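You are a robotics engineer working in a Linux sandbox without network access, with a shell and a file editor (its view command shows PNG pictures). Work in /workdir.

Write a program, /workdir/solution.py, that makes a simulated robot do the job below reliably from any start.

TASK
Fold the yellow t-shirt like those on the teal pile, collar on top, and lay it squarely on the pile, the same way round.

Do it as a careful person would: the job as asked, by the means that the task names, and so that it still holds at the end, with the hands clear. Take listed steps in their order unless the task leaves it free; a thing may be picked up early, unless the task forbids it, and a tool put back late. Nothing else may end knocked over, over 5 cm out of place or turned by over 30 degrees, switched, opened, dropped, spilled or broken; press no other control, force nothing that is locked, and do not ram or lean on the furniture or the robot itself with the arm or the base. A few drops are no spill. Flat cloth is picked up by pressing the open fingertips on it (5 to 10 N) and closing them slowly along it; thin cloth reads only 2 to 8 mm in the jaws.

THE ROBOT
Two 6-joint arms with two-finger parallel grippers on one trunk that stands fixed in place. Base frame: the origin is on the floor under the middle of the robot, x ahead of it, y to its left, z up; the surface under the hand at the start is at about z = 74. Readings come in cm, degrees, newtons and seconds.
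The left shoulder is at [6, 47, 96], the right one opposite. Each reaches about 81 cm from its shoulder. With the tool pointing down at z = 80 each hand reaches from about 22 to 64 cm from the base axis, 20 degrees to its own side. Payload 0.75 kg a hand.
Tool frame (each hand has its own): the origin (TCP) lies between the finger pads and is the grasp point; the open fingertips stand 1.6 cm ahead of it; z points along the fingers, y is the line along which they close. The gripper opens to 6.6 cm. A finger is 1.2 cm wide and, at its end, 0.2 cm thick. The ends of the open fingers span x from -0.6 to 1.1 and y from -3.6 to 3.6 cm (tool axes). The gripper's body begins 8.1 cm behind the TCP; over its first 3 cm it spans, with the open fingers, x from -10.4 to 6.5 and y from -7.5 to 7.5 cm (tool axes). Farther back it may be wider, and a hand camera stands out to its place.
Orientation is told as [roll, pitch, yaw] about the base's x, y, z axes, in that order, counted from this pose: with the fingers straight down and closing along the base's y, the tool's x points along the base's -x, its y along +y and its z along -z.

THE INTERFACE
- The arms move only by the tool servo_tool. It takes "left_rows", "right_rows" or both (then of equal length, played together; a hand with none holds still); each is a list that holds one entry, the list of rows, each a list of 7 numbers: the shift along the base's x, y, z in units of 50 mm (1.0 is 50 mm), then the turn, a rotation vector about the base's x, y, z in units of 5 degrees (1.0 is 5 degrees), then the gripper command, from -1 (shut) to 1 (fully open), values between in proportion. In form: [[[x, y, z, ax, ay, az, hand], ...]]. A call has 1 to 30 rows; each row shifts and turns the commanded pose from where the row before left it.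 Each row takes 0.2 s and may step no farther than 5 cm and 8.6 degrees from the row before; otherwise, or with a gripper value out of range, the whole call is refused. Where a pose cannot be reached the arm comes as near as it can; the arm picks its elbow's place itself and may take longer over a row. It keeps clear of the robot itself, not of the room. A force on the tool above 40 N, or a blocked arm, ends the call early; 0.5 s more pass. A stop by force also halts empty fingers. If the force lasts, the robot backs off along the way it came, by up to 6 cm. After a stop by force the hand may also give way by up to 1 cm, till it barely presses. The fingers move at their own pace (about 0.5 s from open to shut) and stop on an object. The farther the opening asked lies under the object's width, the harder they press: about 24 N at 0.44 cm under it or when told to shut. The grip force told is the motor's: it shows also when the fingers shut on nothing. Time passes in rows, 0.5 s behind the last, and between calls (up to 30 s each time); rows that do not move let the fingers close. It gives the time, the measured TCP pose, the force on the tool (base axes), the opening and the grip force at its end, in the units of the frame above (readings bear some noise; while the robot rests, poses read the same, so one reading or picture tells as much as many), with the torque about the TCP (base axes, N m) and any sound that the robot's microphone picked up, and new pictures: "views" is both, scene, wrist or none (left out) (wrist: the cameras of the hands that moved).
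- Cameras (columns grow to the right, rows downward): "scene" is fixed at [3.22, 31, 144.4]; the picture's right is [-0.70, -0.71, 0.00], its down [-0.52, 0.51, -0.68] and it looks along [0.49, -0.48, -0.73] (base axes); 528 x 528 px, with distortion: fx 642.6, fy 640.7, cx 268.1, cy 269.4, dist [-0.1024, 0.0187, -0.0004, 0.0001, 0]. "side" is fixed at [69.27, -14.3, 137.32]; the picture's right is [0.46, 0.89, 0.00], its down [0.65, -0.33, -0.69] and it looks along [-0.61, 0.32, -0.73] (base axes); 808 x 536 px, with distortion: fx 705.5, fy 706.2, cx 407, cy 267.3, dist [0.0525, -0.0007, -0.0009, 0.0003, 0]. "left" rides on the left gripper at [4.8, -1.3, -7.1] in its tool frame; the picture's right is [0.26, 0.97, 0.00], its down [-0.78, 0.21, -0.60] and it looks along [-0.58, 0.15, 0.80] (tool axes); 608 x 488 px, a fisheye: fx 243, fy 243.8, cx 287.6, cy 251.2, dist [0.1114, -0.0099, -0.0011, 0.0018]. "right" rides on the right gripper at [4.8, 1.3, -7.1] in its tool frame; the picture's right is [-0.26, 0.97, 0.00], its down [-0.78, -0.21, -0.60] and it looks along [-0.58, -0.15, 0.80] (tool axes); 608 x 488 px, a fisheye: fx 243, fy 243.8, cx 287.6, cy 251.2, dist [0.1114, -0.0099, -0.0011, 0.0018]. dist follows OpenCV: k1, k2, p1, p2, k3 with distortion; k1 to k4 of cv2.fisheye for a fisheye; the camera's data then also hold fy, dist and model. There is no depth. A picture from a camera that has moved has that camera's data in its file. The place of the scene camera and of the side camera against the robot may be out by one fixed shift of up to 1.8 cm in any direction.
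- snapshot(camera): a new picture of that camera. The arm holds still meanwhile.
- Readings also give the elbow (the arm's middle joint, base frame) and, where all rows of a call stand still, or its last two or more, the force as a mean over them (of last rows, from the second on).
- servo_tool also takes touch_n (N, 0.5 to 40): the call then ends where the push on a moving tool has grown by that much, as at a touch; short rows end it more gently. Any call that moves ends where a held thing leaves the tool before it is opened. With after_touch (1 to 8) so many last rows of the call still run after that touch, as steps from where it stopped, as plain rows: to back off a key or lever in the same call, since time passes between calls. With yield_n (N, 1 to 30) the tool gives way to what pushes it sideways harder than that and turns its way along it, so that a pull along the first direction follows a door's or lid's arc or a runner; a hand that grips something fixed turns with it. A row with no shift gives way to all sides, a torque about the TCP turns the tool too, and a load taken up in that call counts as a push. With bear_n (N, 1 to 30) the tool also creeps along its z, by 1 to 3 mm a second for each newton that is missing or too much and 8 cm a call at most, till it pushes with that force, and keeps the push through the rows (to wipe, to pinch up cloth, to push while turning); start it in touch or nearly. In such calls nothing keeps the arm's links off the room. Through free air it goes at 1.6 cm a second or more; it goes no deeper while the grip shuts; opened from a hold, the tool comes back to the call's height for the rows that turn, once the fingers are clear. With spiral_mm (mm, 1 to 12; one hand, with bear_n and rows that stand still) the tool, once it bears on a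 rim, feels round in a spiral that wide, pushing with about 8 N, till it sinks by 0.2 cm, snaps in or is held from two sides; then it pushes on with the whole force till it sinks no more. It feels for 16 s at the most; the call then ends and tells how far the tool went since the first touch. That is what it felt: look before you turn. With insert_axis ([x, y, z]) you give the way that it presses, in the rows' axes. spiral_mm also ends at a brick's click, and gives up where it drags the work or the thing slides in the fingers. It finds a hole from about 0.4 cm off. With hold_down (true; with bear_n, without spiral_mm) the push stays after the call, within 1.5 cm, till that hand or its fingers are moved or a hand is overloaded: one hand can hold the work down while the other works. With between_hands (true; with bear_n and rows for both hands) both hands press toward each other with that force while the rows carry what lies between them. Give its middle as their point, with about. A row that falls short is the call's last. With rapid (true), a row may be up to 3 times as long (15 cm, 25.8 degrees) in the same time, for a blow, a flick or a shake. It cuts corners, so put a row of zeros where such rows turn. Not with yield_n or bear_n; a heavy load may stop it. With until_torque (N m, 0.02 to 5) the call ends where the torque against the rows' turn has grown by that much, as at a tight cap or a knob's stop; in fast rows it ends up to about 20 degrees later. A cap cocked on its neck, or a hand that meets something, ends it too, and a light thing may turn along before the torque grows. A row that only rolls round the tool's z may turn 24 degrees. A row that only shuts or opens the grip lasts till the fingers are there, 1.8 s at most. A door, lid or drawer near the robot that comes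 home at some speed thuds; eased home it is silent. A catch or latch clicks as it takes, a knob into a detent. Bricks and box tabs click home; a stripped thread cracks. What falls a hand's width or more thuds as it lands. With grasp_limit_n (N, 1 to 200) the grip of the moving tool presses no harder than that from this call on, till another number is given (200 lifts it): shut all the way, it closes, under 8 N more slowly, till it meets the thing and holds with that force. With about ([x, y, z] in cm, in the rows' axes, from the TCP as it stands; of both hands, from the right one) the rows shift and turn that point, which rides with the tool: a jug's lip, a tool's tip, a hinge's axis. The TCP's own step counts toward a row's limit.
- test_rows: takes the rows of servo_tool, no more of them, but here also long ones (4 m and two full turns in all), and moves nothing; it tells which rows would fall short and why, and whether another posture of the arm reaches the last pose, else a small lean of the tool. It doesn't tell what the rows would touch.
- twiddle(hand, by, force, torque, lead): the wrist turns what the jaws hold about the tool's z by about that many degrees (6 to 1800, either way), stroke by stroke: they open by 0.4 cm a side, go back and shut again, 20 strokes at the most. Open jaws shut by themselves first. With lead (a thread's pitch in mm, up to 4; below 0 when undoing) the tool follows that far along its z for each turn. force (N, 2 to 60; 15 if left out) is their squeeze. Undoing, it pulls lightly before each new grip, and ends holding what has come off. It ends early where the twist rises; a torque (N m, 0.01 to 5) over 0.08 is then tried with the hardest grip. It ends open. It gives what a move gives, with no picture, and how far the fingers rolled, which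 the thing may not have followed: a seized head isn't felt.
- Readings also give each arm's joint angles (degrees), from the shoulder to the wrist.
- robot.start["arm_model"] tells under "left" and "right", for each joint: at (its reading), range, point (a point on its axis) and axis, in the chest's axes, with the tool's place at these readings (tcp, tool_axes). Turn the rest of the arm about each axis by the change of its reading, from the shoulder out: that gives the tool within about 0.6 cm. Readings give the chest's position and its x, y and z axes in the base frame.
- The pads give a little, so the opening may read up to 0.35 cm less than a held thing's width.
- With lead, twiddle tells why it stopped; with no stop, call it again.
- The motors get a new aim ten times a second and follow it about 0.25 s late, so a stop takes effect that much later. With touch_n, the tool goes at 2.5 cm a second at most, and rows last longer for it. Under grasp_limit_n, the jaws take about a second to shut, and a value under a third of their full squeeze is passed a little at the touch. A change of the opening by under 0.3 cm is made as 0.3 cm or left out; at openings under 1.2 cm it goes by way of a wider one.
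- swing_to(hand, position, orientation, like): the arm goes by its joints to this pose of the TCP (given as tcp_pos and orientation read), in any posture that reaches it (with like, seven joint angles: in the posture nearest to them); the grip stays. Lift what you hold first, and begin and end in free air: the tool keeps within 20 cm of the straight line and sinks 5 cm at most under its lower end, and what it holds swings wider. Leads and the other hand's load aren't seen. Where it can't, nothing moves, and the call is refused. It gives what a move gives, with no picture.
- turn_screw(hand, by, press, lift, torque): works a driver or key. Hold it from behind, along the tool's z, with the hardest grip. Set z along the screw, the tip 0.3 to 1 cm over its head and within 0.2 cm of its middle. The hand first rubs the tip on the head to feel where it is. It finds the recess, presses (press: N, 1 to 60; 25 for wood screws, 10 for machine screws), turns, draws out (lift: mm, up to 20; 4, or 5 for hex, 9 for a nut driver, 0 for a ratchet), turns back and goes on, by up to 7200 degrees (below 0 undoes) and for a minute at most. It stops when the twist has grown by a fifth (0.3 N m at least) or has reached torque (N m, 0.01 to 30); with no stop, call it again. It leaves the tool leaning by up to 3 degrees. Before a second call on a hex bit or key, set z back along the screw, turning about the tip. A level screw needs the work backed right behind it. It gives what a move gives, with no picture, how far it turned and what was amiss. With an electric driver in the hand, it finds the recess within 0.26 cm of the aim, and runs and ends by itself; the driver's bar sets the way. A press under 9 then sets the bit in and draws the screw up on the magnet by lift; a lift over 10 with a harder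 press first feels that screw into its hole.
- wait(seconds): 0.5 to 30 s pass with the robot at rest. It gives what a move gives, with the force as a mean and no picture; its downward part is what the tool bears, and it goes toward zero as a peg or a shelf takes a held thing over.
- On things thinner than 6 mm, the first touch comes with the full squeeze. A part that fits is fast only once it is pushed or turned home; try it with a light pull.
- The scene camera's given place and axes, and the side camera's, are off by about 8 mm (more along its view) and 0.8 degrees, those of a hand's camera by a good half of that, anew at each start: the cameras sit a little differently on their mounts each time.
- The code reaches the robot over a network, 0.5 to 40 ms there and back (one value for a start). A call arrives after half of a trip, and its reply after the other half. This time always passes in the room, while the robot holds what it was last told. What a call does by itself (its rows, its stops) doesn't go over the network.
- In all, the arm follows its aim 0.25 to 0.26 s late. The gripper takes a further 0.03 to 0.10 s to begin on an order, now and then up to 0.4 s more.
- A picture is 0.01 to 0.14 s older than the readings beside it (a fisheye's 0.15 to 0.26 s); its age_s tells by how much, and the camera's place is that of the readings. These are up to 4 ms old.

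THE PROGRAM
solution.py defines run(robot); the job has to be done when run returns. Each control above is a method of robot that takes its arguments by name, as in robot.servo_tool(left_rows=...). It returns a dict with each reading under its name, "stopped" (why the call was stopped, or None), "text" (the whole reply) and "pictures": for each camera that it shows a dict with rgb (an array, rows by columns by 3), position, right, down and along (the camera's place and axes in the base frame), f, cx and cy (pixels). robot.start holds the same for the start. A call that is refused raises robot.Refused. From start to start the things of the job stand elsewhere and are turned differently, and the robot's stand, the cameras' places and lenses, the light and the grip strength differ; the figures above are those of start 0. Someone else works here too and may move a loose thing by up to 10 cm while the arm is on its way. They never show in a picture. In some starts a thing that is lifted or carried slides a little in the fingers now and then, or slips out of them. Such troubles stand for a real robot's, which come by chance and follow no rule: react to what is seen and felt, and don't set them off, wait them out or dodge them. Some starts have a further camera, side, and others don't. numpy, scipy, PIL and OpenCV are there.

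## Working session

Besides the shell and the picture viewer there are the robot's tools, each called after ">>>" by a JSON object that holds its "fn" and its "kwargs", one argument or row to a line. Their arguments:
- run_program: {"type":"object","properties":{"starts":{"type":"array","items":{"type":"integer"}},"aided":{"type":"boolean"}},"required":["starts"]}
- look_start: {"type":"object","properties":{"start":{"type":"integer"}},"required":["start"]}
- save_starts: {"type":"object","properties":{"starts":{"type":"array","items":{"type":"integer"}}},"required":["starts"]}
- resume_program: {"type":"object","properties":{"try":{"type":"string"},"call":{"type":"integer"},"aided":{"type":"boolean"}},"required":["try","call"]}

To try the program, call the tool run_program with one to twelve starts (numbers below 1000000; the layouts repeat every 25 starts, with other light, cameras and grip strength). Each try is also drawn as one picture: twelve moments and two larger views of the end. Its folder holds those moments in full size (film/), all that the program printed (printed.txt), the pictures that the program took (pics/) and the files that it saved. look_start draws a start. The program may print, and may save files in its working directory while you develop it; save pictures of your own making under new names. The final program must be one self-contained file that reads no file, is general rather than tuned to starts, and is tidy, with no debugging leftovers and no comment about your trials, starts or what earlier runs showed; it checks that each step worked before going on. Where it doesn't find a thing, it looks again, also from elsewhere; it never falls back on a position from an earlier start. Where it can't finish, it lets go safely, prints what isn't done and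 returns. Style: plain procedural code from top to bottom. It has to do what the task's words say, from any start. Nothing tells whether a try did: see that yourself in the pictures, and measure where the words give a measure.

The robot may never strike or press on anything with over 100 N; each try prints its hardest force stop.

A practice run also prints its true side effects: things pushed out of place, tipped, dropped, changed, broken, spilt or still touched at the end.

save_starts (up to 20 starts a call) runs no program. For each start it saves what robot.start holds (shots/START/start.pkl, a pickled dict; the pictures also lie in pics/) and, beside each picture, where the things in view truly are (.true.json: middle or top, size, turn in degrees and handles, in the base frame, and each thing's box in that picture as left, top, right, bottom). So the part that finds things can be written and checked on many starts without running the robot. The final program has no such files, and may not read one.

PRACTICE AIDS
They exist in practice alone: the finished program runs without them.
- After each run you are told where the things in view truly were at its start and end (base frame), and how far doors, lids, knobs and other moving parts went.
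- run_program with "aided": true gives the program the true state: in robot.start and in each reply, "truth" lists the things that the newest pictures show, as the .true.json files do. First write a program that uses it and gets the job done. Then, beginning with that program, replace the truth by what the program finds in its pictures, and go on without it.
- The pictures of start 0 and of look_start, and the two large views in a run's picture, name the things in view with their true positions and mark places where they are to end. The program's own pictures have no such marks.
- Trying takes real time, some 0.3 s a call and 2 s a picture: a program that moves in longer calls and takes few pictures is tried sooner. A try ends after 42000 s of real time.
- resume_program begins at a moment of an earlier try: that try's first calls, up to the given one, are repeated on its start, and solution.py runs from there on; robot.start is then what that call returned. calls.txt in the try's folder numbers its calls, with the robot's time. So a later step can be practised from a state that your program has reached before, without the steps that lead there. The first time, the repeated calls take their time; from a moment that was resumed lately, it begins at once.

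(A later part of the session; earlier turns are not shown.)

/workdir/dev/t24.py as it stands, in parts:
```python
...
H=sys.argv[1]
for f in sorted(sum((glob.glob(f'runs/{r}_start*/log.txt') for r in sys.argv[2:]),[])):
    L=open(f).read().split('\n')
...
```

```bash
cd /workdir && cat src/d_pile.py
```

```text
# ---------------------------------------------------------------- the folded shirt

WAITING = np.array([53.5, 3.0, 50.0])       # the frame in which the folded shirt waits for the pile
MEETING = np.array([39.2, -23.0, 29.0])     # and one for the pile, at which both hands can draw the shirt onto it


def locate_packet(rig, views, level, guess):
    """The box of the folded yellow shirt, which lies on a level and is turned about as a guessed box is."""
    patch = patch_of(rig, views, 'yellow', level + PACKET_EDGE)
    if patch is None:
        return None
    points, grain = edge_points(rig, views, 'yellow', level + PACKET_EDGE)
    angle = guess['frame'][2] + (cv2.minAreaRect(patch.astype(np.float32))[2] - guess['frame'][2] + 45) % 90 - 45
    fits = [fit_box(points, grain, rectangle, [*patch.mean(axis=0), start], guess['size'])
            for start in (guess['frame'][2], angle)]
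    return min(fits, key=lambda fit: fit['miss'])


def look_at_packet(rig, guess):
    """The box of the folded shirt on the table, as both hands see it."""
    x, y = guess['frame'][:2]
    for height in (97, 104, 104):
        rest(rig)
        views = [view for ahead, heading in ((-8, 0), (4, -25)) for view in look_from(rig, {
            hand: np.array([np.clip(x + ahead, 30, 58), y + side * 13, height, side * heading, 0, 0, FULL_OPENING])
            for hand, side in SIDE.items()})]
        packet = locate_packet(rig, views, TABLE, guess)
        if packet and np.linalg.norm(packet['frame'][:2] - [x, y]) < 8:
            return packet
        x, y = packet['frame'][:2] if packet else (44, 0)
    raise RuntimeError('the folded shirt was not found')


def press_and_draw(rig, paths):
    """Press shut fingers on the cloth and draw it along over the table."""
    move(rig, {hand: [changed(path[0], z=CLEAR)] for hand, path in paths.items()})
    press_down(rig, {hand: path[0] for hand, path in paths.items()}, 4)
    settle(rig, paths)
    follow(rig, {hand: [changed(place, z=rig[hand]['place'][2]) for place in path[1:]] for hand, path in paths.items()},
           2.0, bear_n=4, insert_axis=[0, 0, -1])
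    settle(rig, paths)
    lift_hands(rig)


def turn_round(rig, packet):
    """Turn and shift the folded shirt to its waiting place, with a hand pressed on either side of its middle."""
    for _ in range(3):
        frames = np.linspace(packet['frame'], WAITING, 20)
        middle = frames[:, 2].mean()
        spot = 8.2 * direction(np.clip(82 - middle, -33, 33))
        poses = {'left': [-35, 0, 0], 'right': [35, 10, 10]}
        press_and_draw(rig, {hand: [np.r_[to_table(frame, side * spot), CLOTH + 0.6, poses[hand], 0]
                                    + [0, 0, 0, frame[2] - middle, 0, 0, 0] for frame in frames]
                             for hand, side in SIDE.items()})
        packet = look_at_packet(rig, {**packet, 'frame': WAITING})
        if is_near(packet['frame'], WAITING, 4, 15):
            return packet
    raise RuntimeError('the folded shirt could not be turned round')


def is_near(frame, goal, distance, angle):
    return np.hypot(np.linalg.norm(frame[:2] - goal[:2]) / distance, (frame[2] - goal[2]) / angle) < 1


# ---------------------------------------------------------------- sliding the pile

GYRATION = 8.2                 # mean distance of the pile's underside from its middle
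STAND = 19.0                   # the robot's stand ends here
RIGHTMOST = -62.0              # the pile's middle is pushed no farther to the right


def near_edge(frames, size):
    """How far ahead of the robot the pile begins, in one frame or in each of several."""
    return frames[..., 0] - np.abs(direction(frames[..., 2])).T @ size / 2


def arc_frames(start, way, length, angle, shares):
    """The pile's frames at shares of an arc on which it turns by an angle, pushed square to one of its sides."""
    chord = length * shares * np.sinc(shares * angle / 360) * direction(start[2] + way + shares * angle / 2)
    return start + np.array([*chord, shares * angle]).T


def arc_towards(start, goal):
    """The way, length and angle of the arc that ends nearest to a frame."""
    angle, offset = goal[2] - start[2], goal[:2] - start[:2]
    way = 90 * round((bearing(offset) - start[2] - angle / 2) / 90)
    return (way + 90) % 360 - 90, offset @ direction(start[2] + way + angle / 2) / np.sinc(angle / 360) + 0.01, angle


def make_stroke(start, arc, size):
    """The path of the two open fingers that push the pile along an arc. Its strain is 1 at the end of the side."""
    way, length, angle = arc
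    depth, width = size[::-1] / 2 if way % 180 else size / 2 + [1.5 * (way == 180), 0]
    offset = -GYRATION ** 2 * np.radians(angle) / length
    frames = arc_frames(start, *arc, np.linspace(0, 1, int(length / 2 + abs(angle) / 6) + 2))
    headings = frames[:, 2] + way
    aside = np.clip(offset, 4.7 - width, width - 4.7)
    tips = frames[:, :2] + (aside * direction(headings + 90) - (depth - 0.1) * direction(headings)).T
    return {'frames': frames, 'tips': np.r_[[tips[0] - 3 * direction(headings[0])], tips],
            'headings': np.r_[headings[0], headings], 'length': length + abs(angle) / 6,
            'strain': abs(offset) / (width - 2.5)}


def stroke_cost(rig, stroke, size, obstacle):
    """How long and how doubtful a stroke is: strained, near the stand or an obstacle, far out or hard to reach."""
    frames, tips = stroke['frames'], stroke['tips']
    nearest = near_edge(frames, size)
    margins = [nearest.min() - min(STAND + 1, nearest[0] - 1.5), tips[:, 0].min() - STAND - 8.3,
               frames[:, 1].min() - min(RIGHTMOST, frames[0, 1] - 2), 5 * (1 - stroke['strain']),
               57 - np.linalg.norm(tips - rig['right']['points'][1, :2], axis=1).max()]
    if obstacle:
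        rim = np.r_[rectangle(size), (rectangle(size) + np.roll(rectangle(size), 1, axis=0)) / 2]
        fingers = [tips + side * 3.5 * direction(stroke['headings'] + 90).T for side in (1, -1)]
        points = np.concatenate(fingers + [to_table(frame, rim) for frame in frames])
        margins.append(beyond(rectangle(obstacle['size']), to_frame(obstacle['frame'], points)).min() - 1)
    doubt = np.interp(margins, [-100, 0, 2], [10000, 12, 0]).sum()
    return 25 + stroke['length'] + 15 * stroke['strain'] ** 2 + doubt


def next_stroke(rig, pile, goal, leeway, obstacle):
    """The first stroke of the best way found, in up to three strokes, to bring the pile within a leeway of a goal."""
    chance, ways = np.random.default_rng(0), []
    for detours in [0] * 100 + [1, 2, 2] * 6000:
        arcs = [(90 * chance.integers(-1, 3), length, min(7 * length, 70) * chance.uniform(-1, 1))
                for length in chance.triangular(1.5, 3, 30, detours)]
        frames = [pile['frame']]
        for arc in arcs:
            frames.append(arc_frames(frames[-1], *arc, 1))
        arcs.append(arc_towards(frames[-1], goal + chance.normal(0, 0.3, 3) * leeway))
        miss = np.linalg.norm((arc_frames(frames[-1], *arcs[-1], 1) - goal) / leeway)
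        if miss < 0.8:
            strokes = [make_stroke(frame, arc, pile['size']) for frame, arc in zip(frames, arcs)]
            cost = sum(stroke_cost(rig, stroke, pile['size'], obstacle) for stroke in strokes)
            ways.append((cost + 100 * miss ** 2, strokes[0]))
    return min(ways, key=lambda way: way[0])[1]


def come_down_beside(rig, place, heading):
    """Lower the right hand by feel beside the pile, farther back if it meets anything. Gives where it got down."""
    for back in (0, 2.5, 5):
        low = place - np.r_[back * direction(heading), np.zeros(5)]
        move(rig, {'right': [changed(low, z=CLEAR + 2), changed(low, z=PILE_TOP + 2)]})
        if follow(rig, {'right': [low]}, 2, touch_n=14) or fingertips(rig, 'right')[2] < TABLE + 2:
            return low
        lift_hands(rig)
    raise RuntimeError('the fingers found no room beside the pile')


def wrist_bend(rig, place):
    """How far the right wrist bends down at a place; a straight wrist cannot turn the hand freely."""
    roll, bend = joints_for(rig['right'], place, read_joints(rig['now'], 'right'))[3:5]
    return bend * direction(roll)[0]


def pushing_path(rig, stroke):
    """The right hand's places on a stroke; it goes back first where the wrist would not turn so far."""
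    twists = stroke['headings'] - bearing((stroke['tips'] - rig['right']['points'][1, :2]).T)
    about = 180 * np.sign(twists[0]) if np.abs(twists).max() > 155 else 0
    for lean in (20, 16, 12, 8, 4):
        path = [np.array([*tip, TABLE + 1.1, heading - about, -lean if about else lean, 0, FULL_OPENING])
                for tip, heading in zip(stroke['tips'], stroke['headings'])]
        if all(wrist_bend(rig, place) > 9 for place in path):
            break
    return path


def pile_lies_as_seen(rig, pile, stroke):
    views = look_from(rig, {'right': changed(pushing_path(rig, stroke)[0], z=CLEAR + 2)})
    return lies_as_seen(rig, views, 'teal', to_table(pile['frame'], rectangle(pile['size'] - 1)), PILE_EDGE, 2.6)


def push_along(rig, stroke, pile):
    """Push the pile along a stroke by its lowest shirt."""
    path = pushing_path(rig, stroke)
    after = path[-1] - np.r_[2 * direction(stroke['headings'][-1]), np.zeros(5)]
    path[0] = come_down_beside(rig, path[0], stroke['headings'][0])
    if follow(rig, {'right': [*path, path[-1]]}, 2.0) > len(path):
        follow(rig, {'right': [after, changed(after, z=PILE_TOP + 3)]}, 1.0)
    pile['frame'] = stroke['frames'][-1]


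def look_at_load(rig, guess):
    """The box of the folded shirt on the pile."""
    for aside in (0, -12, 12):
        load = locate_packet(rig, look_over(rig, guess['frame'][:2] + [0, aside]), PILE_TOP, guess)
        if load:
            return load
    raise RuntimeError('the folded shirt was not seen on the pile')


def look_at_pile(rig, pile):
    """Bring the pile's frame up to date; once the yellow shirt covers the pile, by way of that."""
    if 'load' in pile:
        frame = look_at_load(rig, pile)['frame'] - [0, 0, pile['load'][2]]
        pile['frame'] = np.r_[to_table(frame, -pile['load'][:2]), frame[2]]
    else:
        frame = locate_pile(rig, pile['frame'][:2])['frame']
        pile['frame'] = np.r_[frame[:2], pile['frame'][2] + (frame[2] - pile['frame'][2] + 90) % 180 - 90]


def slide_pile(rig, pile, goal, leeway, obstacle=None):
    """Push the pile, looking after each stroke, until it is within a leeway of a goal and clear of the stand."""
    for count in range(9):
        clear = near_edge(pile['frame'], pile['size']) > STAND
        if clear and is_near(pile['frame'], goal, *np.multiply(leeway, 1 + 0.1 * count)):
            return
        stroke = next_stroke(rig, pile, goal, np.r_[leeway[0], leeway], obstacle)
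        if 'home' in pile or count > 1 or pile_lies_as_seen(rig, pile, stroke):
            pile.setdefault('home', pile['frame'])
            push_along(rig, stroke, pile)
        look_at_pile(rig, pile)
    raise RuntimeError('the pile could not be slid to its place')


# ---------------------------------------------------------------- onto the pile

TOLERANCE = 2.5                # on a neatly folded shirt's size and edges
# The fold's way onto the pile: how far it is short of its place, and how high over the pile.
# The collar's end trails all the way, which keeps the layers together, but too lightly to catch on the pile.
CLIMB = [(27.5, 1.5), (24, 5.5), (18, 8.5), (12, 11)]
HOVER = [(6.5, 12)]
LANDING = [(4.5, 10), (1.8, 6.5), (0.4, 4), (0, 1.8)]


def fold_corner_grips(packet, pile):
    """The grips at both ends of the fold, on the table or on the pile."""
    frame, grips, inset = packet['frame'], {}, 2.4
    for hand, side in SIDE.items():
        point = to_table(frame, (packet['size'] / 2 - inset) * [-1, side])
        edges = [(frame[2] + 180, inset), (frame[2] + side * 90, inset), (frame[2] + side * 135, 1.3 * inset)]
        on_pile = beyond(rectangle(pile['size']), to_frame(pile['frame'], point[None]))[0] < 1
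        grips[hand] = make_grip(point, edges, [(frame[2] - 90 - side * 45, 4.6)], 20 * (side > 0), -1,
                                (PILE_TOP if on_pile else TABLE) + 0.7, tilt=6)
    return grips


def draw_fold(rig, packet, pile, grips, stations):
    """Draw the held fold through stations over the pile. Gives whether both hands still hold it.

    The cloth trails the hands a little, and the more so the thinner their grip.
    """
    frame, paths = pile['frame'] + [0, 0, 0.17 * (pile['frame'][2] - packet['frame'][2])], {}
    for hand, side in SIDE.items():
        lag = np.interp(rig['now'][hand + '_opening'], [0.16, 0.22, 0.35], [2.1, 1.1, 0.55])
        held = to_frame(packet['frame'], grips[hand]['point']) + [-lag, side * 0.5]
        pose = frame[2] - 90 - side * 45, grips[hand]['lean'], 0
        paths[hand] = [np.array([*to_table(frame, held + [ahead, 0]), PILE_TOP + up, *pose, 0])
                       for ahead, up in stations]
    done = 0
    for _ in range(3):
        done += follow(rig, {hand: path[done:] for hand, path in paths.items()}, 1.4)
        if done == len(stations) or not all(holding(rig, hand) for hand in HANDS):
            break
    return all(holding(rig, hand) for hand in HANDS)


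def follow_pile(rig, pile):
    """Bring the pile's place up to date from its near end, seen below the held fold. Gives how far it has slid."""
    rig['now'] = rig['robot'].wait(seconds=0.5)
    points, grain = edge_points(rig, [take_view(rig, hand) for hand in HANDS], 'teal', PILE_EDGE)
    outline, before = collar_shape(pile['size'] - 1), pile['frame']

    def misses(middle):
        return beyond(outline, to_frame(np.r_[middle, before[2]], points)) / grain

    if len(points) > 100:
        pile['frame'] = np.r_[robust_fit(misses, before[:2], 3), before[2]]
    return np.linalg.norm(pile['frame'] - before)


def land_fold(rig, packet, pile, grips):
    """Draw the held fold over the pile, following that if it slides along, and lower it. Gives whether it held."""
    distance = np.linalg.norm(packet['frame'][:2] - pile['frame'][:2])
    for station in CLIMB:
        if station[0] < distance + 3.5 and not draw_fold(rig, packet, pile, grips, [station]):
            return False
    for _ in range(3):
        if not draw_fold(rig, packet, pile, grips, HOVER):
            return False
        if follow_pile(rig, pile) < 1.5:
            break
    return draw_fold(rig, packet, pile, grips, LANDING)


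def draw_onto_pile(rig, packet, pile):
    """Take the folded shirt by the ends of its fold and draw it up onto the pile, anew if it slips. Gives its box."""
    for _ in range(4):
        grips = fold_corner_grips(packet, pile)
        rest(rig)
        if take_hold(rig, grips, to_table(packet['frame'], rectangle(packet['size']))):
            if land_fold(rig, packet, pile, grips):
                let_go(rig, {hand: 2 * direction(pile['frame'][2] + side * 125) for hand, side in SIDE.items()})
                return look_at_load(rig, {**packet, 'frame': pile['frame']})
            lay_down(rig)
        packet = look_at_packet(rig, packet)
    raise RuntimeError('the folded shirt could not be drawn onto the pile')


def report(load, pile):
    """Say how the folded shirt lies on the pile, and whether that is neat."""
    corners = to_frame(pile['frame'], to_table(load['frame'], rectangle(load['size'])))
    edges = np.abs(np.r_[corners.max(axis=0), -corners.min(axis=0)] - np.tile(pile['size'] / 2, 2)).max()
    sizes = np.abs(load['size'] - pile['size']).max()
    print('The shirt is folded to {:.1f} x {:.1f} cm and lies on the pile,'.format(*load['size']),
          f'turned by {pile["load"][2]:.0f} degrees, its edges within {edges:.1f} cm of the pile\'s.')
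    if max(edges, sizes) > TOLERANCE:
        print(f'Not done: its size and edges are not all within {TOLERANCE} cm of those of the pile.')


# ---------------------------------------------------------------- the job

def fold_onto_pile(rig, pile):
    shirt, views = survey(rig)
    patch = patch_of(rig, views, 'teal', PILE_EDGE)
    pile.update(locate_pile(rig, REST['right'][:2] if patch is None else patch.mean(axis=0)))
    fold_sides(rig, shirt, pile)
    fold_in_half(rig, shirt)
    guess = {'frame': np.r_[to_table(shirt['frame'], [9, 0]), shirt['frame'][2] + 180], 'size': pile['size']}
    packet = look_at_packet(rig, guess)
    if np.abs(packet['size'] - pile['size']).max() > 2 * TOLERANCE:
        raise RuntimeError('the shirt did not come to the size of those on the pile')
    packet = turn_round(rig, packet)
    look_at_pile(rig, pile)
    slide_pile(rig, pile, MEETING, (2.8, 13), packet)
    load = draw_onto_pile(rig, packet, pile)
    pile['load'] = np.r_[to_frame(pile['frame'], load['frame'][:2]), load['frame'][2] - pile['frame'][2]]
    report(load, pile)


def put_pile_back(rig, pile):
    """Slide the pile home, stopping just short of the robot's stand, and take the hands away."""
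    if 'home' in pile:
        short = np.clip(STAND + 2.5 - near_edge(pile['home'], pile['size']), 0, 2.3)
        slide_pile(rig, pile, pile['home'] + [short, 0, 0], (1.9 - 0.25 * short, 10))
    rest(rig)


def run(robot):
    rig = {'robot': robot, 'now': robot.start, **{hand: make_arm(robot.start, hand) for hand in HANDS}}
    pile = {}
    for step, aim in ((fold_onto_pile, 'folding the shirt onto the pile'), (put_pile_back, 'putting the pile back')):
        try:
            step(rig, pile)
        except (RuntimeError, ValueError, robot.Refused) as trouble:
            print(f'Not done: {aim}, since {trouble}.')
            lay_down(rig)
            follow(rig, {hand: [changed(rig[hand]['place'], z=REST[hand][2]), REST[hand]] for hand in HANDS}, 3)
```

```bash
cd /workdir && cat src/b_see.py
```

```text
# ---------------------------------------------------------------- the hand cameras

def colour_masks(rgb, limits):
    """Which pixels show yellow cloth, bare wood and teal cloth. The first pictures add to the limits for yellow."""
    image = cv2.GaussianBlur(rgb.astype(np.float32), (0, 0), 1.0) + 3
    red, green, blue = np.moveaxis(np.log(image), 2, 0)
    warm = (image.max(axis=2) > 70) & (red - green > -0.03) & (red - blue > 0.15)
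    yellowness = np.clip((2 * green - red - blue) * 200 + 60, 0, 255).astype(np.uint8)
    if len(limits) < 5 and warm.any():
        limits.append(cv2.threshold(yellowness[warm], 0, 255, cv2.THRESH_OTSU)[0])
    limit = np.median(limits or 255)
    masks = warm & (yellowness > limit), (image.max(axis=2) > 25) & (red - green < -0.2)
    yellow, teal = (~large_patches(~large_patches(mask, 300), 1000) for mask in masks)
    return yellow, warm & ~yellow & ~teal, teal


def large_patches(mask, least):
    mask = cv2.morphologyEx(mask.astype(np.uint8), cv2.MORPH_OPEN, np.ones((3, 3), np.uint8))
    _, labels, stats, _ = cv2.connectedComponentsWithStats(mask)
    return (stats[:, cv2.CC_STAT_AREA] > least)[labels] & (mask > 0)


def border_pixels(inside, outside):
    """Pixels on the border of one mask, where it meets the other and nothing hides it."""
    hidden = cv2.morphologyEx((~inside & ~outside).astype(np.uint8), cv2.MORPH_OPEN, np.ones((3, 3), np.uint8))
    hidden[[0, -1]] = hidden[:, [0, -1]] = 1
    cross = cv2.getStructuringElement(cv2.MORPH_CROSS, (3, 3))
    border = cv2.morphologyEx(inside.astype(np.uint8), cv2.MORPH_GRADIENT, cross) > 0
    return np.argwhere(border & (cv2.dilate(hidden, np.ones((9, 9), np.uint8)) == 0))[:, ::-1].astype(float)


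def pixel_rays(picture, pixels):
    """Unit rays, in the camera's own axes, through pixels of a fisheye picture."""
    flat = (pixels - [picture['cx'], picture['cy']]) / [picture['f'], picture['fy']]
    radius = np.linalg.norm(flat, axis=1) + 1e-9
    angle = radius.copy()
    for _ in range(20):
        angle = radius / np.polyval([*picture['dist'][::-1], 1], angle ** 2)
    return np.c_[flat * (np.sin(angle) / radius)[:, None], np.cos(angle)]


def take_view(rig, hand):
    picture = rig['robot'].snapshot(camera=hand)['pictures'][hand]
    return make_view(rig, hand, picture, rig['now'])


def make_view(rig, hand, picture, reading):
    tcp, tool = read_pose(reading, hand)
    joints = read_joints(reading, hand)
    yellow, wood, teal = colour_masks(picture['rgb'], rig[hand]['yellow limits'])
    axes = np.array([picture['right'], picture['down'], picture['along']])
    view = {'hand': hand, 'picture': picture, 'joints': joints, 'motion': chain(rig[hand], joints)[3],
            'mount': (np.array(picture['position']) - tcp) @ tool, 'axes': axes @ tool,
            'yellow': yellow, 'wood': wood, 'teal': teal}
    for name, inside, outside in (('yellow', yellow, wood | teal), ('teal', teal, wood)):
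        rays = pixel_rays(picture, border_pixels(inside, outside))
        view[name + ' rays'] = rays[rays @ axes[:, 2] < -0.4]
    return view


def camera_pose(rig, view, flaws=None):
    """The true place and axes (as rows) of the camera that took a view."""
    arm = rig[view['hand']]
    flaws = arm['flaws'] if flaws is None else flaws
    tcp, tool = chain(arm, view['joints'] + joint_error(flaws, view['motion']))[:2]
    return tcp + tool @ (view['mount'] + flaws[3:6]), view['axes'] @ (tool @ turn(flaws[:3])).T


def on_level(camera, rays, height):
    """Where rays meet a level plane, and how many cm there a pixel's error makes."""
    origin, axes = camera
    rays = rays @ axes
    distance = (height - origin[2]) / rays[:, 2]
    return origin[:2] + rays[:, :2] * distance[:, None], distance / np.sqrt(np.abs(rays[:, 2])) / 243


def pixels_of(rig, view, points):
    origin, axes = camera_pose(rig, view)
    picture, local = view['picture'], (points - origin) @ axes.T
    radius = np.hypot(local[..., 0], local[..., 1]) + 1e-9
    angle = np.arctan2(radius, local[..., 2])
    scale = angle * np.polyval([*picture['dist'][::-1], 1], angle ** 2) / radius
    pixels = local[..., :2] * scale[..., None] * [picture['f'], picture['fy']] + [picture['cx'], picture['cy']]
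    return pixels.astype(np.float32)


def share_of(rig, views, colour, points):
    """For each point, the share of the views seeing it in which it has the colour (nan if none does)."""
    votes = np.zeros((2, *points.shape[:-1]))
    for view in views:
        pixels = pixels_of(rig, view, points)
        for vote, mask in zip(votes, (view[colour], view['yellow'] | view['wood'] | view['teal'])):
            vote += cv2.remap(mask.astype(np.uint8), pixels, None, cv2.INTER_NEAREST)
    return votes[0] / np.where(votes[1] > 0, votes[1], np.nan)


def patch_of(rig, views, colour, height):
    """The points, half a cm apart, of the largest patch of a colour on the table; None if there is none."""
    grid = np.stack(np.meshgrid(np.arange(12, 85, 0.5), np.arange(-75, 55, 0.5), [height], indexing='ij'), -1)[:, :, 0]
    mask = (np.nan_to_num(share_of(rig, views, colour, grid)) > 0.5).astype(np.uint8)
    count, labels, stats, _ = cv2.connectedComponentsWithStats(mask)
    if count < 2 or stats[1:, cv2.CC_STAT_AREA].max() < 600:
        return None
    return grid[labels == 1 + stats[1:, cv2.CC_STAT_AREA].argmax()][:, :2]


def to_table(frame, points):
    """Points given along and across a frame (x, y, angle), in the base frame."""
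    points = np.asarray(points, float)
    return frame[:2] + points[..., :1] * direction(frame[2]) + points[..., 1:2] * direction(frame[2] + 90)


def to_frame(frame, points):
    return (points - frame[:2]) @ np.array([direction(frame[2]), direction(frame[2] + 90)]).T


def beyond(polygon, points):
    """Distance of points from a clockwise polygon's edge, positive outside."""
    sides = np.roll(polygon, -1, axis=0) - polygon
    offsets = points[:, None] - polygon
    along = np.clip((offsets * sides).sum(axis=2) / ((sides ** 2).sum(axis=1) + 1e-9), 0, 1)
    offsets = offsets - along[..., None] * sides
    nearest = np.linalg.norm(offsets, axis=2).argmin(axis=1)
    offsets, sides = offsets[np.arange(len(points)), nearest], sides[nearest]
    return np.linalg.norm(offsets, axis=1) * np.sign(sides[:, 0] * offsets[:, 1] - sides[:, 1] * offsets[:, 0])


def robust_fit(misses, guess, spread):
    """The numbers near a guess that make the misses (in pixels) small, whatever a few stray ones say."""
    def cost(steps, scale):
        miss = misses(guess + steps * spread) / scale
        return np.r_[np.sign(miss) * np.sqrt(np.log1p(miss ** 2)) * scale / 1.5, steps]

    steps = np.zeros(len(guess))
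    for scale in (15, 4, 1.5):
        steps = least_squares(cost, steps, args=(scale,), max_nfev=12).x
    return guess + steps * spread


def some(rays, count):
    return rays[::max(1, len(rays) // count)]


def edge_points(rig, views, colour, height):
    """Points on the edges of the cloth of a colour, and how far out each may be."""
    found = [on_level(camera_pose(rig, view), some(view[colour + ' rays'], 200), height) for view in views]
    points, grain = (np.concatenate(part) for part in zip(*found))
    return points, grain + 0.1


def edge_near(rig, views, point, outward, height):
    """Where a line in an outward direction leaves the yellow cloth, near a point; that point if it meets none."""
    steps = np.arange(-3, 3, 0.1)
    sideways = np.array([-outward[1], outward[0]]) * np.array([-0.3, 0, 0.3])[:, None, None]
    points = np.concatenate([point + steps[:, None] * outward + sideways, np.full((3, len(steps), 1), height)], axis=2)
    votes = np.nan_to_num(share_of(rig, views, 'yellow', points) - 0.5).sum(axis=0)
    last = np.argmax(np.cumsum(votes) - 0.02 * np.abs(steps))
    return point + steps[last] * outward if last else point


# ---------------------------------------------------------------- the shirt

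# Half the outline of a t-shirt, along it from the hem and across it from its middle.
HEM, ARMPIT, CUFF_LOW, CUFF_HIGH, SHOULDER, COLLAR = range(6)
HALF_SHIRT = np.array([[0, 16.9], [26.9, 16.9], [25.2, 20.8], [34.7, 26.8], [40.4, 17.2], [45.0, 6.1],
                       [46.0, 5.7], [44.6, 3.0], [44.35, 0]])
WAIST = 22.0
CLOTH = TABLE + 0.2
FINGER_CORNERS = np.array([[0.85, -3.33], [0.85, 3.33]])     # in the tool's x and y


def shirt_outline(half):
    return np.r_[half, half[-2::-1] * [1, -1]]


def rough_frame(patch, outline, angles):
    """The frame, at one of the angles, in which an outline best covers a patch."""
    moments = cv2.moments(outline.astype(np.float32))
    middle = np.array([moments['m10'], moments['m01']]) / moments['m00']
    frames = [np.r_[patch.mean(axis=0) - to_table(np.array([0, 0, angle]), middle), angle] for angle in angles]
    return min(frames, key=lambda frame: np.maximum(beyond(outline, to_frame(frame, patch[::7])), 0).sum())


def finger_rays(views):
    """Rays to the two corners of the open fingertips that are nearest to the camera of these views."""
    view = views[0]
    bright = cv2.GaussianBlur(np.max([each['picture']['rgb'].max(axis=2) for each in views], axis=0), (0, 0), 0.7)
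    rays = pixel_rays(view['picture'], np.argwhere(bright < 0.55 * np.percentile(bright, 80))[:, ::-1].astype(float))
    rays = rays[rays @ view['axes'][:, 2] > 0.5]
    x, y = on_level((view['mount'], view['axes']), rays, TIP)[0].T
    return rays[[np.argmax(np.where((side * y > 0) & (x < 4), x - 0.7 * np.abs(y), -np.inf)) for side in (-1, 1)]]


def calibrate(rig, views, frame):
    """Fit both arms' flaws and the flat shirt's frame and size to the views. Gives frame, half outline, miss."""
    rays = [some(view['yellow rays'], 60) for view in views]
    own = {hand: [view for view in views if view['hand'] == hand] for hand in HANDS}
    corners = {hand: finger_rays(own[hand]) for hand in HANDS}

    def misses(numbers):
        flaws = dict(zip(HANDS, numbers[5:].reshape(2, -1)))
        found = [on_level(camera_pose(rig, view, flaws[view['hand']]), r, CLOTH) for view, r in zip(views, rays)]
        points, grain = (np.concatenate(part) for part in zip(*found))
        result = [beyond(shirt_outline(HALF_SHIRT * numbers[3:5]), to_frame(numbers, points)) / grain]
        for hand, (view, *_) in own.items():
            camera = view['mount'] + flaws[hand][3:6], view['axes'] @ turn(flaws[hand][:3]).T
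            result += [(on_level(camera, corners[hand], TIP)[0] - FINGER_CORNERS).ravel() / 0.08] * 8
        return np.concatenate(result)

    guess = np.r_[frame, 1, 1, np.zeros(2 * len(FLAW_SPREAD))]
    numbers = robust_fit(misses, guess, np.r_[5, 5, 10, 0.01, 0.01, FLAW_SPREAD, FLAW_SPREAD])
    for hand, flaws in zip(HANDS, numbers[5:].reshape(2, -1)):
        rig[hand]['flaws'] = flaws
    return numbers[:3], HALF_SHIRT * numbers[3:5], np.percentile(np.abs(misses(numbers)), 75)


def look_from(rig, places):
    """Take each hand to its place and give what its camera sees there."""
    move(rig, {hand: [place, place] for hand, place in places.items()})
    return [take_view(rig, hand) for hand in places]


def mirrored(x, y, z, heading, lean):
    """A place for the left hand and its mirror image for the right."""
    return {hand: np.array([x, side * y, z, side * heading, lean, 0, FULL_OPENING]) for hand, side in SIDE.items()}


SURVEY = [(34, 17, 100, 10, 10), (47, 15, 91, 35, 0), (54, 12, 92, -35, 30), (31, 13, 88, -70, 20),
          (30, 17, 94, 20, -10), (44, 15, 98, -15, 15)]


def survey(rig):
    """Look over the table, and measure the arms' flaws against the flat shirt. Gives the shirt and the views."""
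    for offset in (0, 0, 12):
        views = [view for x, y, *more in SURVEY for view in look_from(rig, mirrored(x + offset / 2, y + offset, *more))]
        patch = patch_of(rig, views, 'yellow', CLOTH)
        if patch is None:
            continue
        frame, half, miss = calibrate(rig, views, rough_frame(patch, shirt_outline(HALF_SHIRT), range(-180, 180, 5)))
        if miss < 2.5:
            leftmost = to_table(frame, half[CUFF_HIGH])[1]
            return {'frame': frame, 'flat': half, 'half': half, 'folds': {}, 'leftmost': leftmost}, views
    raise RuntimeError('the yellow shirt was not found lying flat')


def folded_outline(half, folds):
    """The shirt's outline with its sides folded in; folds gives a side's distance at hem, waist and shoulder."""
    halves = []
    for side in (1, -1):
        points = half
        if side in folds:
            near, middle, far = folds[side]
            shoulder = np.interp(far, half[[COLLAR, SHOULDER], 1], half[[COLLAR, SHOULDER], 0])
            points = np.r_[[[0, near], [WAIST, middle], [shoulder, far]], half[COLLAR:]]
        halves.append(points * [1, side])
    return np.r_[halves[0], halves[1][-2::-1]]


def locate_shirt(rig, views, shirt, frame):
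    """Fit the shirt's frame, from a guess, its slack and its fold lines to the views. Gives them with the miss."""
    points, grain = edge_points(rig, views, 'yellow', CLOTH + 0.15 * len(shirt['folds']))

    def unpack(numbers):
        half, folds = shirt['flat'] * [numbers[3], 1], dict(zip(shirt['folds'], numbers[4:].reshape(-1, 3)))
        return {'frame': numbers[:3], 'half': half, 'folds': folds,
                'outline': to_table(numbers[:3], folded_outline(half, folds))}

    def misses(numbers):
        return beyond(unpack(numbers)['outline'], points) / grain

    guess = np.r_[frame, 1, np.ravel(list(shirt['folds'].values()))]
    numbers = robust_fit(misses, guess, np.r_[5, 5, 10, 0.02, np.full(len(guess) - 4, 0.5)])
    return {**unpack(numbers), 'miss': np.percentile(np.abs(misses(numbers)), 75)}


def lies_as_seen(rig, views, colour, outline, height, leeway):
    """Whether the edges of a colour near the hands are where an outline on the table says."""
    points, grain = edge_points(rig, views, colour, height)
    near = np.argsort(grain)[:max(60, np.sum(grain < 0.22))]
    return len(near) > 20 and np.percentile(np.abs(beyond(outline, points[near])), 60) < leeway
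```

```bash
cd /workdir && ls runs | tail -16; ls runs/*055*601* ; cat runs/*055*601*/printed.txt; tail -12 runs/*055*601*/calls.txt | cut -c1-400; cat dev/hooks.py; cat dev/e28.py; cat dev/e17.py
```

```text
054_start521
054_start522
054_start523
055_start601
055_start606
055_start610
055_start612
055_start614
055_start615
055_start617
055_start619
055_start620
055_start621
055_start623
055_start624
057_start601
calib.pkl
calls.txt
film
film.png
pics
printed.txt
solution.py
v_flat1.png
v_flat2.png
v_flat3.png
v_half1.png
Not done: folding the shirt onto the pile, since an arm was stopped on its way.
72 85.1 s servo_tool
73 88.8 s servo_tool
74 90.1 s servo_tool
75 90.1 s snapshot
76 90.2 s snapshot
77 92.2 s servo_tool
78 92.2 s snapshot
79 92.2 s snapshot
80 94.0 s servo_tool
81 96.9 s servo_tool
82 100.5 s servo_tool
83 101.2 s servo_tool


# ======== DEV HOOKS ========
import os, time, pickle, glob, sys
np.set_printoptions(precision=2, suppress=True, linewidth=200)
T0 = time.time(); CALLS = [0]
def variant(): return int(os.getcwd().split('start')[-1].split('_')[0])
def log(*a):
    with open('log.txt', 'a') as f: print(*a, file=f)
class Spy:
    def __init__(s, robot): s.r = robot; s.start = robot.start; s.Refused = robot.Refused; s.truth = robot.start.get('truth')
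    def __getattr__(s, n):
        f = getattr(s.r, n)
        def g(**k):
            CALLS[0] += 1; r = f(**k)
            if r.get('pictures') and r.get('truth'): s.truth = r['truth']
            return r
        return g
_play = play; _follow = follow
def tell(rig, hands, o=''):
    r = rig['now']
    for h in hands:
        pl = rig[h]['place']
        log(f"#{CALLS[0]} t={r['time']:.1f} real={time.time()-T0:.0f} {h[0]} {np.round(pl,1)} d={np.round(fingertips(rig,h)-pl[:3],1)} F={r[h+'_ft_force']} o={r[h+'_opening']} g={r[h+'_grip_force']} {o}")
def play(rig, rows, **o):
    n = _play(rig, rows, **o); r = rig['now']
    if o: tell(rig, rows, 'bear')
    odd = [l for l in r['text'].split('\n') if not l.startswith(('time', 'left_', 'right_', 'chest', 'truth')) and 'allow a turn' not in l]
    if odd or r['stopped']: log('   TEXT', CALLS[0], n, r['stopped'], ' / '.join(odd)[:260])
    return n
def follow(rig, paths, pace, **o):
    n = _follow(rig, paths, pace, **o); tell(rig, paths); return n
def save(rig, name, **extra):
    pickle.dump(dict(rig={k: v for k, v in rig.items() if k != 'robot'}, call=CALLS[0], **extra), open(name + '.pkl', 'wb')); log('SAVED', name, 'call', CALLS[0])
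def restore(robot, folder, name):
    d = pickle.load(open(f'/workdir/runs/{folder}/{name}.pkl', 'rb')); rig = d['rig']; rig['robot'] = Spy(robot); CALLS[0] = d['call']; return rig, d
def watch(rig, tag=''):
    r = rig['robot'].snapshot(camera='scene')
    for t in r.get('truth') or []:
        if 'yellow' in t['name']: log('  truth', tag, CALLS[0], {k: v for k, v in t.items() if k not in ('box', 'name', 'corners')})
    log('  teal', [(t['centre'][:2], (t['yaw'] + 180) % 180 - 90) for t in r.get('truth') or [] if 'teal' in t['name']])
def top_view(rig, views, name, z=CLOTH, xr=(12, 75), yr=(-62, 42), s=10, polys=()):
    xs = xr[1] - (np.arange(int((xr[1]-xr[0])*s))+.5)/s; ys = yr[1] - (np.arange(int((yr[1]-yr[0])*s))+.5)/s
    G = np.stack(np.meshgrid(xs, ys, [z], indexing='ij'), -1)[:, :, 0]; acc = np.zeros(G.shape); W = np.zeros(G.shape[:2]) + 1e-30
    for v in views:
        px = pixels_of(rig, v, G); o = camera_pose(rig, v)[0]; d = np.linalg.norm(G - o, axis=2)
        ok = cv2.erode(cv2.morphologyEx((v['yellow'] | v['wood'] | v['teal']).astype(np.uint8), cv2.MORPH_CLOSE, np.ones((7, 7), np.uint8)), np.ones((5, 5), np.uint8))
        w = (cv2.remap(ok, px, None, cv2.INTER_NEAREST) + 1e-9) * ((o[2]-z) / d / d * 20) ** 12
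        acc += w[..., None] * cv2.remap(np.ascontiguousarray(v['picture']['rgb']), px, None, cv2.INTER_CUBIC); W += w
    im = np.ascontiguousarray((acc / W[..., None]).clip(0, 255).astype(np.uint8)[..., ::-1])
    for x in range(int(np.ceil(xr[0]/10))*10, int(xr[1])+1, 10):
        for y in range(int(np.ceil(yr[0]/10))*10, int(yr[1])+1, 10): cv2.drawMarker(im, (int((yr[1]-y)*s), int((xr[1]-x)*s)), (255, 0, 0), 0, 7)
        cv2.putText(im, str(x), (2, int((xr[1]-x)*s)), 0, .45, (255, 0, 0), 1)
    for y in range(int(np.ceil(yr[0]/10))*10, int(yr[1])+1, 10): cv2.putText(im, str(y), (int((yr[1]-y)*s), 12), 0, .45, (255, 0, 0), 1)
    for P in polys: cv2.polylines(im, [np.round(np.c_[(yr[1]-P[:, 1])*s, (xr[1]-P[:, 0])*s]).astype(np.int32)], True, (0, 0, 255), 1)
    cv2.imwrite(name + '.png', im); return im
import json
def runno(): return int(os.getcwd().split('/')[-1].split('_')[0])
def true_pile():
    for cam in ('scene', 'right', 'side'):
        try: t = json.load(open(f'/workdir/shots/{variant() % 25}/pics/000_{cam}.true.json'))['things']
        except FileNotFoundError: continue
        for a in t:
            if 'teal' in a['name'] and a['centre'][2] > 76: return np.array([*a['centre'][:2], (a['yaw'] + 180) % 180 - 90])
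COUNT = {}
def nth(name):
    COUNT[name] = COUNT.get(name, 0) + 1; return f'{name}{COUNT[name]}'
_relocate = relocate; _pinch = pinch; _locate_packet = locate_packet; _locate_pile = locate_pile; _slide = slide_shirt
_locate_shirt = locate_shirt; _lies = lies_as_seen; _push = push_along; _survey = survey; _run = run
def locate_shirt(*a):
    r = _locate_shirt(*a); log('fit miss', round(r['miss'], 1), 'length', round(r['half'][6, 0], 1)); return r
def lies_as_seen(rig, views, colour, outline, height, leeway):
    points, grain = edge_points(rig, views, colour, height); near = grain < 0.22
    ok = _lies(rig, views, colour, outline, height, leeway); log('LIES', colour, ok, near.sum(), np.percentile(np.abs(beyond(outline, points[near])), [50, 60, 80]) if near.any() else ''); return ok
_edge = edge_near
def edge_near(rig, views, point, outward, height):
    e = _edge(rig, views, point, outward, height); log('  edge', views[0]['hand'][0], round(bearing(outward)), round((e - point) @ outward, 1)); return e
def push_along(rig, stroke, pile):
    log('STROKE', stroke['frames'][0], stroke['frames'][-1], round(stroke['strain'], 2), stroke['tips'][0], round(stroke['headings'][0])); _push(rig, stroke, pile)
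def relocate(rig, shirt):
    views = _relocate(rig, shirt); name = nth('top%d_' % len(shirt['folds']))
    top_view(rig, views, name, xr=(14, 70), yr=(-20, 18) if len(shirt['folds']) == 2 else (-34, 34), s=12, z=CLOTH + .2 * len(shirt['folds']), polys=[shirt['outline']])
    log('FIT', name, shirt['frame'], shirt['folds']); save(rig, name, shirt=shirt, views=views, pile=dict(PILE)); return views
def pinch(rig, places, points):
    _pinch(rig, places, points); log('HELD', {h: (rig['now'][h + '_opening'], np.round(points[h], 1).tolist()) for h in places})
def peek(rig, tag, hands=()):
    for cam in ('side', 'scene', *hands):
        try: im = rig['robot'].snapshot(camera=cam)['pictures'][cam]['rgb']
        except rig['robot'].Refused: continue
        cv2.imwrite(f'peek_{tag}_{cam}.jpg', np.ascontiguousarray(im[..., ::-1]))
_let_go = let_go
def let_go(rig, pushes):
    if 'home' in PILEREF.get('p', {}): watch(rig, 'held')
    _let_go(rig, pushes)
PILEREF = {}
_fop = fold_onto_pile
def fold_onto_pile(rig, pile):
    PILEREF['p'] = pile; _fop(rig, pile)
def slide_shirt(rig, shirt, goal):
    log('SLIDE', shirt['frame'], goal); _slide(rig, shirt, goal)
PILE = {}
def locate_pile(rig, spot):
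    p = _locate_pile(rig, spot); PILE.update(p); log('PILE', p, 'true', true_pile()); watch(rig); return p
def locate_packet(rig, views, level, guess):
    p = _locate_packet(rig, views, level, guess); name = nth('packet' if level == TABLE else 'end')
    if p is None: log('PACKET none'); return p
    c = np.round(p['frame'][:2]); first = name == 'end1'
    log('PACKET', name, p, *(['rel', to_frame(PILE['frame'], p['frame'][:2]), round(p['frame'][2] - PILE['frame'][2], 1)] if first else []))
    top_view(rig, views, name, xr=(c[0] - 18, c[0] + 18), yr=(c[1] - 18, c[1] + 18), s=12, z=level + PACKET_EDGE, polys=[to_table(PILE['frame'], rectangle([22.9, 18.9]))] if first else [to_table(p['frame'], rectangle(p['size']))])
    save(rig, name, views=views, packet=p, pile=dict(PILE), shirt=SHIRT); watch(rig, name); return p
SHIRT = {}
def survey(rig):
    shirt, views = _survey(rig); SHIRT.update(shirt); log('calib', shirt['frame']); return SHIRT, views
V = {}
def run(robot):
    import builtins
    globals().update(V.get(variant(), {}))
    globals()['print'] = lambda *a, **k: builtins.print(*a, **k) if k else (builtins.print(*a), log('TROUBLE', *a))
    _run(Spy(robot))
_follow_pile = follow_pile
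def follow_pile(rig, pile):
    old = pile['frame'].copy(); r = _follow_pile(rig, pile); PILE.update(frame=pile['frame']); log('FOLLOW', to_frame(old, pile['frame'][:2])); watch(rig, 'high'); return r
def from_clean(robot, run, s):
    d = f'/workdir/runs/{run}_start{s}'; start = pickle.load(open(f'/workdir/shots/{s}/start.pkl', 'rb')); out, fl = pickle.load(open(d + '/calib.pkl', 'rb'))
    rig = {'robot': Spy(robot), **{h: make_arm(start, h) for h in HANDS}}; rig['now'] = rig['robot'].wait(seconds=0.5)
    for h in HANDS:
        rig[h]['flaws'] = fl[h]; a = Rotation.from_matrix(read_pose(rig['now'], h)[1] @ DOWN).as_euler('ZYX', degrees=True)
        rig[h]['place'] = np.r_[fingertips(rig, h), a * [1, -1, 1], FULL_OPENING]
        for f in sorted(glob.glob(d + f'/pics/*_{h}.png'))[1:6]: colour_masks(cv2.imread(f)[..., ::-1], rig[h]['yellow limits'])
    return rig, out
def run(robot):
    print(robot.start['text'])
    rig, out = from_clean(robot, '055', variant())
    for h in HANDS: print(rig[h]['place'], rig[h]['flaws'])
    peek(rig, 'a')
```

```bash
cd /workdir && for d in runs/05[4]_* runs/036_* runs/031_* runs/046_*; do [ -f $d/log.txt ] && grep -H -E "^SLIDE" $d/log.txt | sed 's#runs/##; s#/log.txt##'; done; grep -H "other arm" runs/05[4]_*/log.txt runs/036_*/log.txt runs/046_*/log.txt | cut -c1-260
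```

```text
054_start504:SLIDE [19.57  6.46 -0.36] [23.8   6.43 -0.36]
054_start504:SLIDE [24.19  5.59  0.54] [23.5 -4.3  0. ]
054_start506:SLIDE [20.09  6.18  1.18] [23.8   6.26  1.18]
054_start506:SLIDE [24.34  4.86  3.07] [23.5 -4.3  0. ]
054_start508:SLIDE [19.38  5.57  5.61] [20.32  4.3   1.61]
054_start508:SLIDE [20.33  3.72  2.06] [23.8   3.84  2.06]
054_start508:SLIDE [24.64  2.54  5.82] [23.5 -4.3  0. ]
054_start510:SLIDE [19.21 -1.09  0.29] [20.53 -4.3   0.  ]
054_start510:SLIDE [20.27 -5.38  1.33] [23.8  -5.3   1.33]
054_start510:SLIDE [23.7  -3.38 -1.49] [23.5  4.3 -0. ]
054_start512:SLIDE [21.    7.25  3.55] [22.56  4.3   0.  ]
054_start512:SLIDE [22.23  3.89  0.78] [23.8   3.91  0.78]
054_start512:SLIDE [23.6   3.25  2.99] [23.5 -4.3  0. ]
054_start516:SLIDE [23.28  4.15  1.31] [23.5 -4.3  0. ]
054_start517:SLIDE [19.82 -5.19  2.94] [20.83 -6.91  0.  ]
054_start517:SLIDE [20.35 -7.52  1.89] [23.8  -7.4   1.89]
054_start517:SLIDE [23.14 -6.85  1.54] [23.5  4.3  0. ]
054_start518:SLIDE [22.3  11.54 -6.93] [24.35  4.55 -2.93]
054_start518:SLIDE [23.99  2.93 -0.53] [23.5 -4.3 -0. ]
054_start520:SLIDE [19.97  4.83 -0.25] [23.8   4.82 -0.25]
054_start520:SLIDE [24.04  3.92  0.14] [23.5 -4.3  0. ]
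054_start521:SLIDE [20.83  7.08 -6.38] [24.47  6.67 -6.38]
054_start521:SLIDE [24.96  5.93 -4.36] [23.5 -4.3 -0. ]
054_start522:SLIDE [20.24  6.15 -5.29] [24.16  5.79 -5.29]
054_start522:SLIDE [24.31  4.68 -4.13] [23.5 -4.3 -0. ]
054_start523:SLIDE [18.28  2.31 -0.87] [23.8   2.22 -0.87]
054_start523:SLIDE [24.02  1.17 -0.03] [23.5 -4.3 -0. ]
036_start112:SLIDE [21.15  7.12  3.53] [22.65  4.3   0.  ]
036_start112:SLIDE [22.06  3.21  1.7 ] [23.8   3.27  1.7 ]
036_start112:SLIDE [23.75  2.39  3.26] [23.5 -4.3  0. ]
036_start115:SLIDE [19.69 -1.84  2.34] [20.92 -4.3   0.  ]
036_start115:SLIDE [20.59 -5.09  1.02] [23.8  -5.04  1.02]
036_start115:SLIDE [23.31 -2.24 -2.21] [23.5  4.3  0. ]
036_start118:SLIDE [22.29 11.39 -6.97] [24.36  4.3  -2.97]
036_start118:SLIDE [23.98  2.66 -0.51] [23.5 -4.3  0. ]
036_start120:SLIDE [20.17  4.48 -0.3 ] [23.8   4.46 -0.3 ]
036_start120:SLIDE [23.92  2.86  1.92] [23.5 -4.3  0. ]
036_start122:SLIDE [20.07  6.34 -5.45] [24.2   5.95 -5.45]
036_start122:SLIDE [24.54  4.46 -3.14] [23.5 -4.3  0. ]
036_start131:SLIDE [20.24  6.22  1.17] [23.8   6.29  1.17]
036_start131:SLIDE [24.46  4.84  3.01] [23.5 -4.3  0. ]
036_start131:SLIDE [22.93 -6.86 17.25] [27.43 -5.46 17.25]
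036_start131:SLIDE [24.58 -6.43 16.87] [27.41 -5.57 16.87]
036_start131:SLIDE [24.82 -6.32 16.69] [27.37 -5.55 16.69]
036_start133:SLIDE [19.54  6.03  5.81] [20.67  4.3   1.81]
036_start133:SLIDE [20.41  3.84  2.68] [23.8   4.    2.68]
036_start133:SLIDE [23.97  2.59  4.85] [23.75 -4.3   0.85]
036_start134:SLIDE [20.27  5.25 -6.99] [24.64  4.71 -6.99]
036_start134:SLIDE [24.8   3.56 -5.04] [23.5  -4.3  -1.04]
036_start135:SLIDE [19.07 -1.54  0.62] [20.42 -4.76  0.  ]
036_start135:SLIDE [19.98 -5.56  1.7 ] [23.8  -5.45  1.7 ]
036_start135:SLIDE [23.65 -4.09  0.19] [23.5  4.3  0. ]
036_start141:SLIDE [23.13  4.46  1.02] [23.5 -4.3  0. ]
036_start144:SLIDE [20.47 11.27  6.6 ] [23.5  4.3  2.6]
036_start144:SLIDE [23.98  2.96  5.55] [23.95 -4.3   1.55]
036_start429:SLIDE [19.3   6.55 -0.3 ] [23.8   6.53 -0.3 ]
036_start429:SLIDE [24.1   5.3   0.71] [23.5 -4.3  0. ]
031_start100:SLIDE [19.06  3.81  0.82] [23.8   3.88  0.82]
031_start100:SLIDE [24.02  2.67  2.48] [23.5 -4.3  0. ]
031_start102:SLIDE [18.55  6.47 -3.57] [23.79  6.14 -3.57]
031_start102:SLIDE [23.98  4.61 -1.54] [23.5 -4.3  0. ]
031_start105:SLIDE [19.23  1.14  0.28] [23.8   1.16  0.28]
031_start105:SLIDE [24.24  0.21  1.21] [23.5 -4.3  0. ]
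031_start106:SLIDE [20.34  6.23  1.13] [23.8   6.3   1.13]
031_start106:SLIDE [24.24  4.2   3.51] [23.5 -4.3  0. ]
031_start107:SLIDE [19.61  3.63 -4.76] [24.01  3.27 -4.76]
031_start107:SLIDE [24.5   1.56 -2.  ] [23.5 -4.3  0. ]
031_start108:SLIDE [19.43  6.07  5.45] [20.58  4.3   1.45]
031_start108:SLIDE [20.3   4.    1.67] [23.8   4.1   1.67]
031_start108:SLIDE [23.59  2.54  3.95] [23.5 -4.3  0. ]
031_start109:SLIDE [20.27  5.55 -6.83] [24.6   5.03 -6.83]
031_start109:SLIDE [25.03  3.68 -5.37] [23.5  -4.3  -1.37]
031_start111:SLIDE [20.21  6.27  2.63] [21.28  4.3   0.  ]
031_start111:SLIDE [21.16  3.77  0.87] [23.8   3.81  0.87]
031_start111:SLIDE [23.44  2.66  2.03] [23.5 -4.3  0. ]
031_start113:SLIDE [21.87  7.89 -1.65] [23.8   7.83 -1.65]
031_start113:SLIDE [24.05  5.84  0.66] [23.5 -4.3  0. ]
031_start114:SLIDE [18.03 -1.44  2.13] [19.4 -4.3  0. ]
031_start114:SLIDE [18.82 -5.71  2.39] [23.8  -5.5   2.39]
031_start114:SLIDE [23.29 -3.98  0.32] [23.5  4.3  0. ]
031_start116:SLIDE [23.34  4.09  1.13] [23.5 -4.3  0. ]
031_start123:SLIDE [18.28  2.19 -0.71] [23.8   2.13 -0.71]
031_start123:SLIDE [24.34  0.51  1.01] [23.5 -4.3  0. ]
046_start100:SLIDE [19.54  3.65  0.75] [23.28 -5.5   0.  ]
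046_start108:SLIDE [19.62  5.89  5.68] [23.61 -3.    1.68]
046_start109:SLIDE [20.35  5.51 -6.9 ] [23.42 -3.25 -2.9 ]
046_start111:SLIDE [20.61  6.38  2.6 ] [23.34  0.25  0.  ]
046_start112:SLIDE [21.14  7.2   3.44] [23.5  -0.25  0.  ]
046_start115:SLIDE [19.57 -1.8   2.6 ] [21.33 -5.5   0.  ]
046_start115:SLIDE [20.98 -6.21  1.66] [23.8  -6.13  1.66]
046_start116:SLIDE [23.1   5.36 -0.45] [23.5  -3.25 -0.  ]
046_start201:SLIDE [19.33 12.02 -3.73] [20.84  7.25 -0.  ]
046_start201:SLIDE [20.89  6.48  1.34] [21.05  7.25  0.  ]
046_start201:SLIDE [20.83  7.76 -0.6 ] [20.97  7.25 -0.  ]
046_start201:SLIDE [20.89  6.73  0.87] [23.8   6.78  0.87]
046_start201:SLIDE [24.05  7.17  0.77] [24.    7.25  0.  ]
046_start210:SLIDE [19.28 -1.78  0.23] [20.79 -5.5   0.  ]
046_start210:SLIDE [20.39 -6.74  2.18] [23.8  -6.61  2.18]
046_start214:SLIDE [17.84 -1.35  2.18] [19.74 -5.5   0.  ]
046_start214:SLIDE [19.25 -6.68  2.35] [23.8  -6.5   2.35]
046_start217:SLIDE [19.61 -5.46  2.69] [20.68 -7.39  0.  ]
046_start217:SLIDE [20.22 -8.08  1.47] [23.8  -7.99  1.47]
runs/036_start115/log.txt:   TEXT 195 2 None left hand out of reach, approached as far as the arm can: row 2 (row 2: the arm would meet the other arm; short by 1.6 cm and 0.0 degrees)
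runs/036_start135/log.txt:   TEXT 203 2 None left hand out of reach, approached as far as the arm can: row 2 (row 2: the arm would meet the other arm; short by 1.1 cm and 0.0 degrees) / stops so far: 1, the hardest at 40 N
runs/036_start429/log.txt:   TEXT 173 2 None left hand out of reach, approached as far as the arm can: row 2 (row 2: the arm would meet the other arm; short by 1.9 cm and 1.0 degrees)
runs/046_start201/log.txt:   TEXT 107 4 stopped in row 4 (right hand): the arm was blocked (hand on the other arm); the commanded pose is now the measured one stops so far: 1 / stopped in row 4 (right hand): the arm was blocked (hand on the other arm); the com
```

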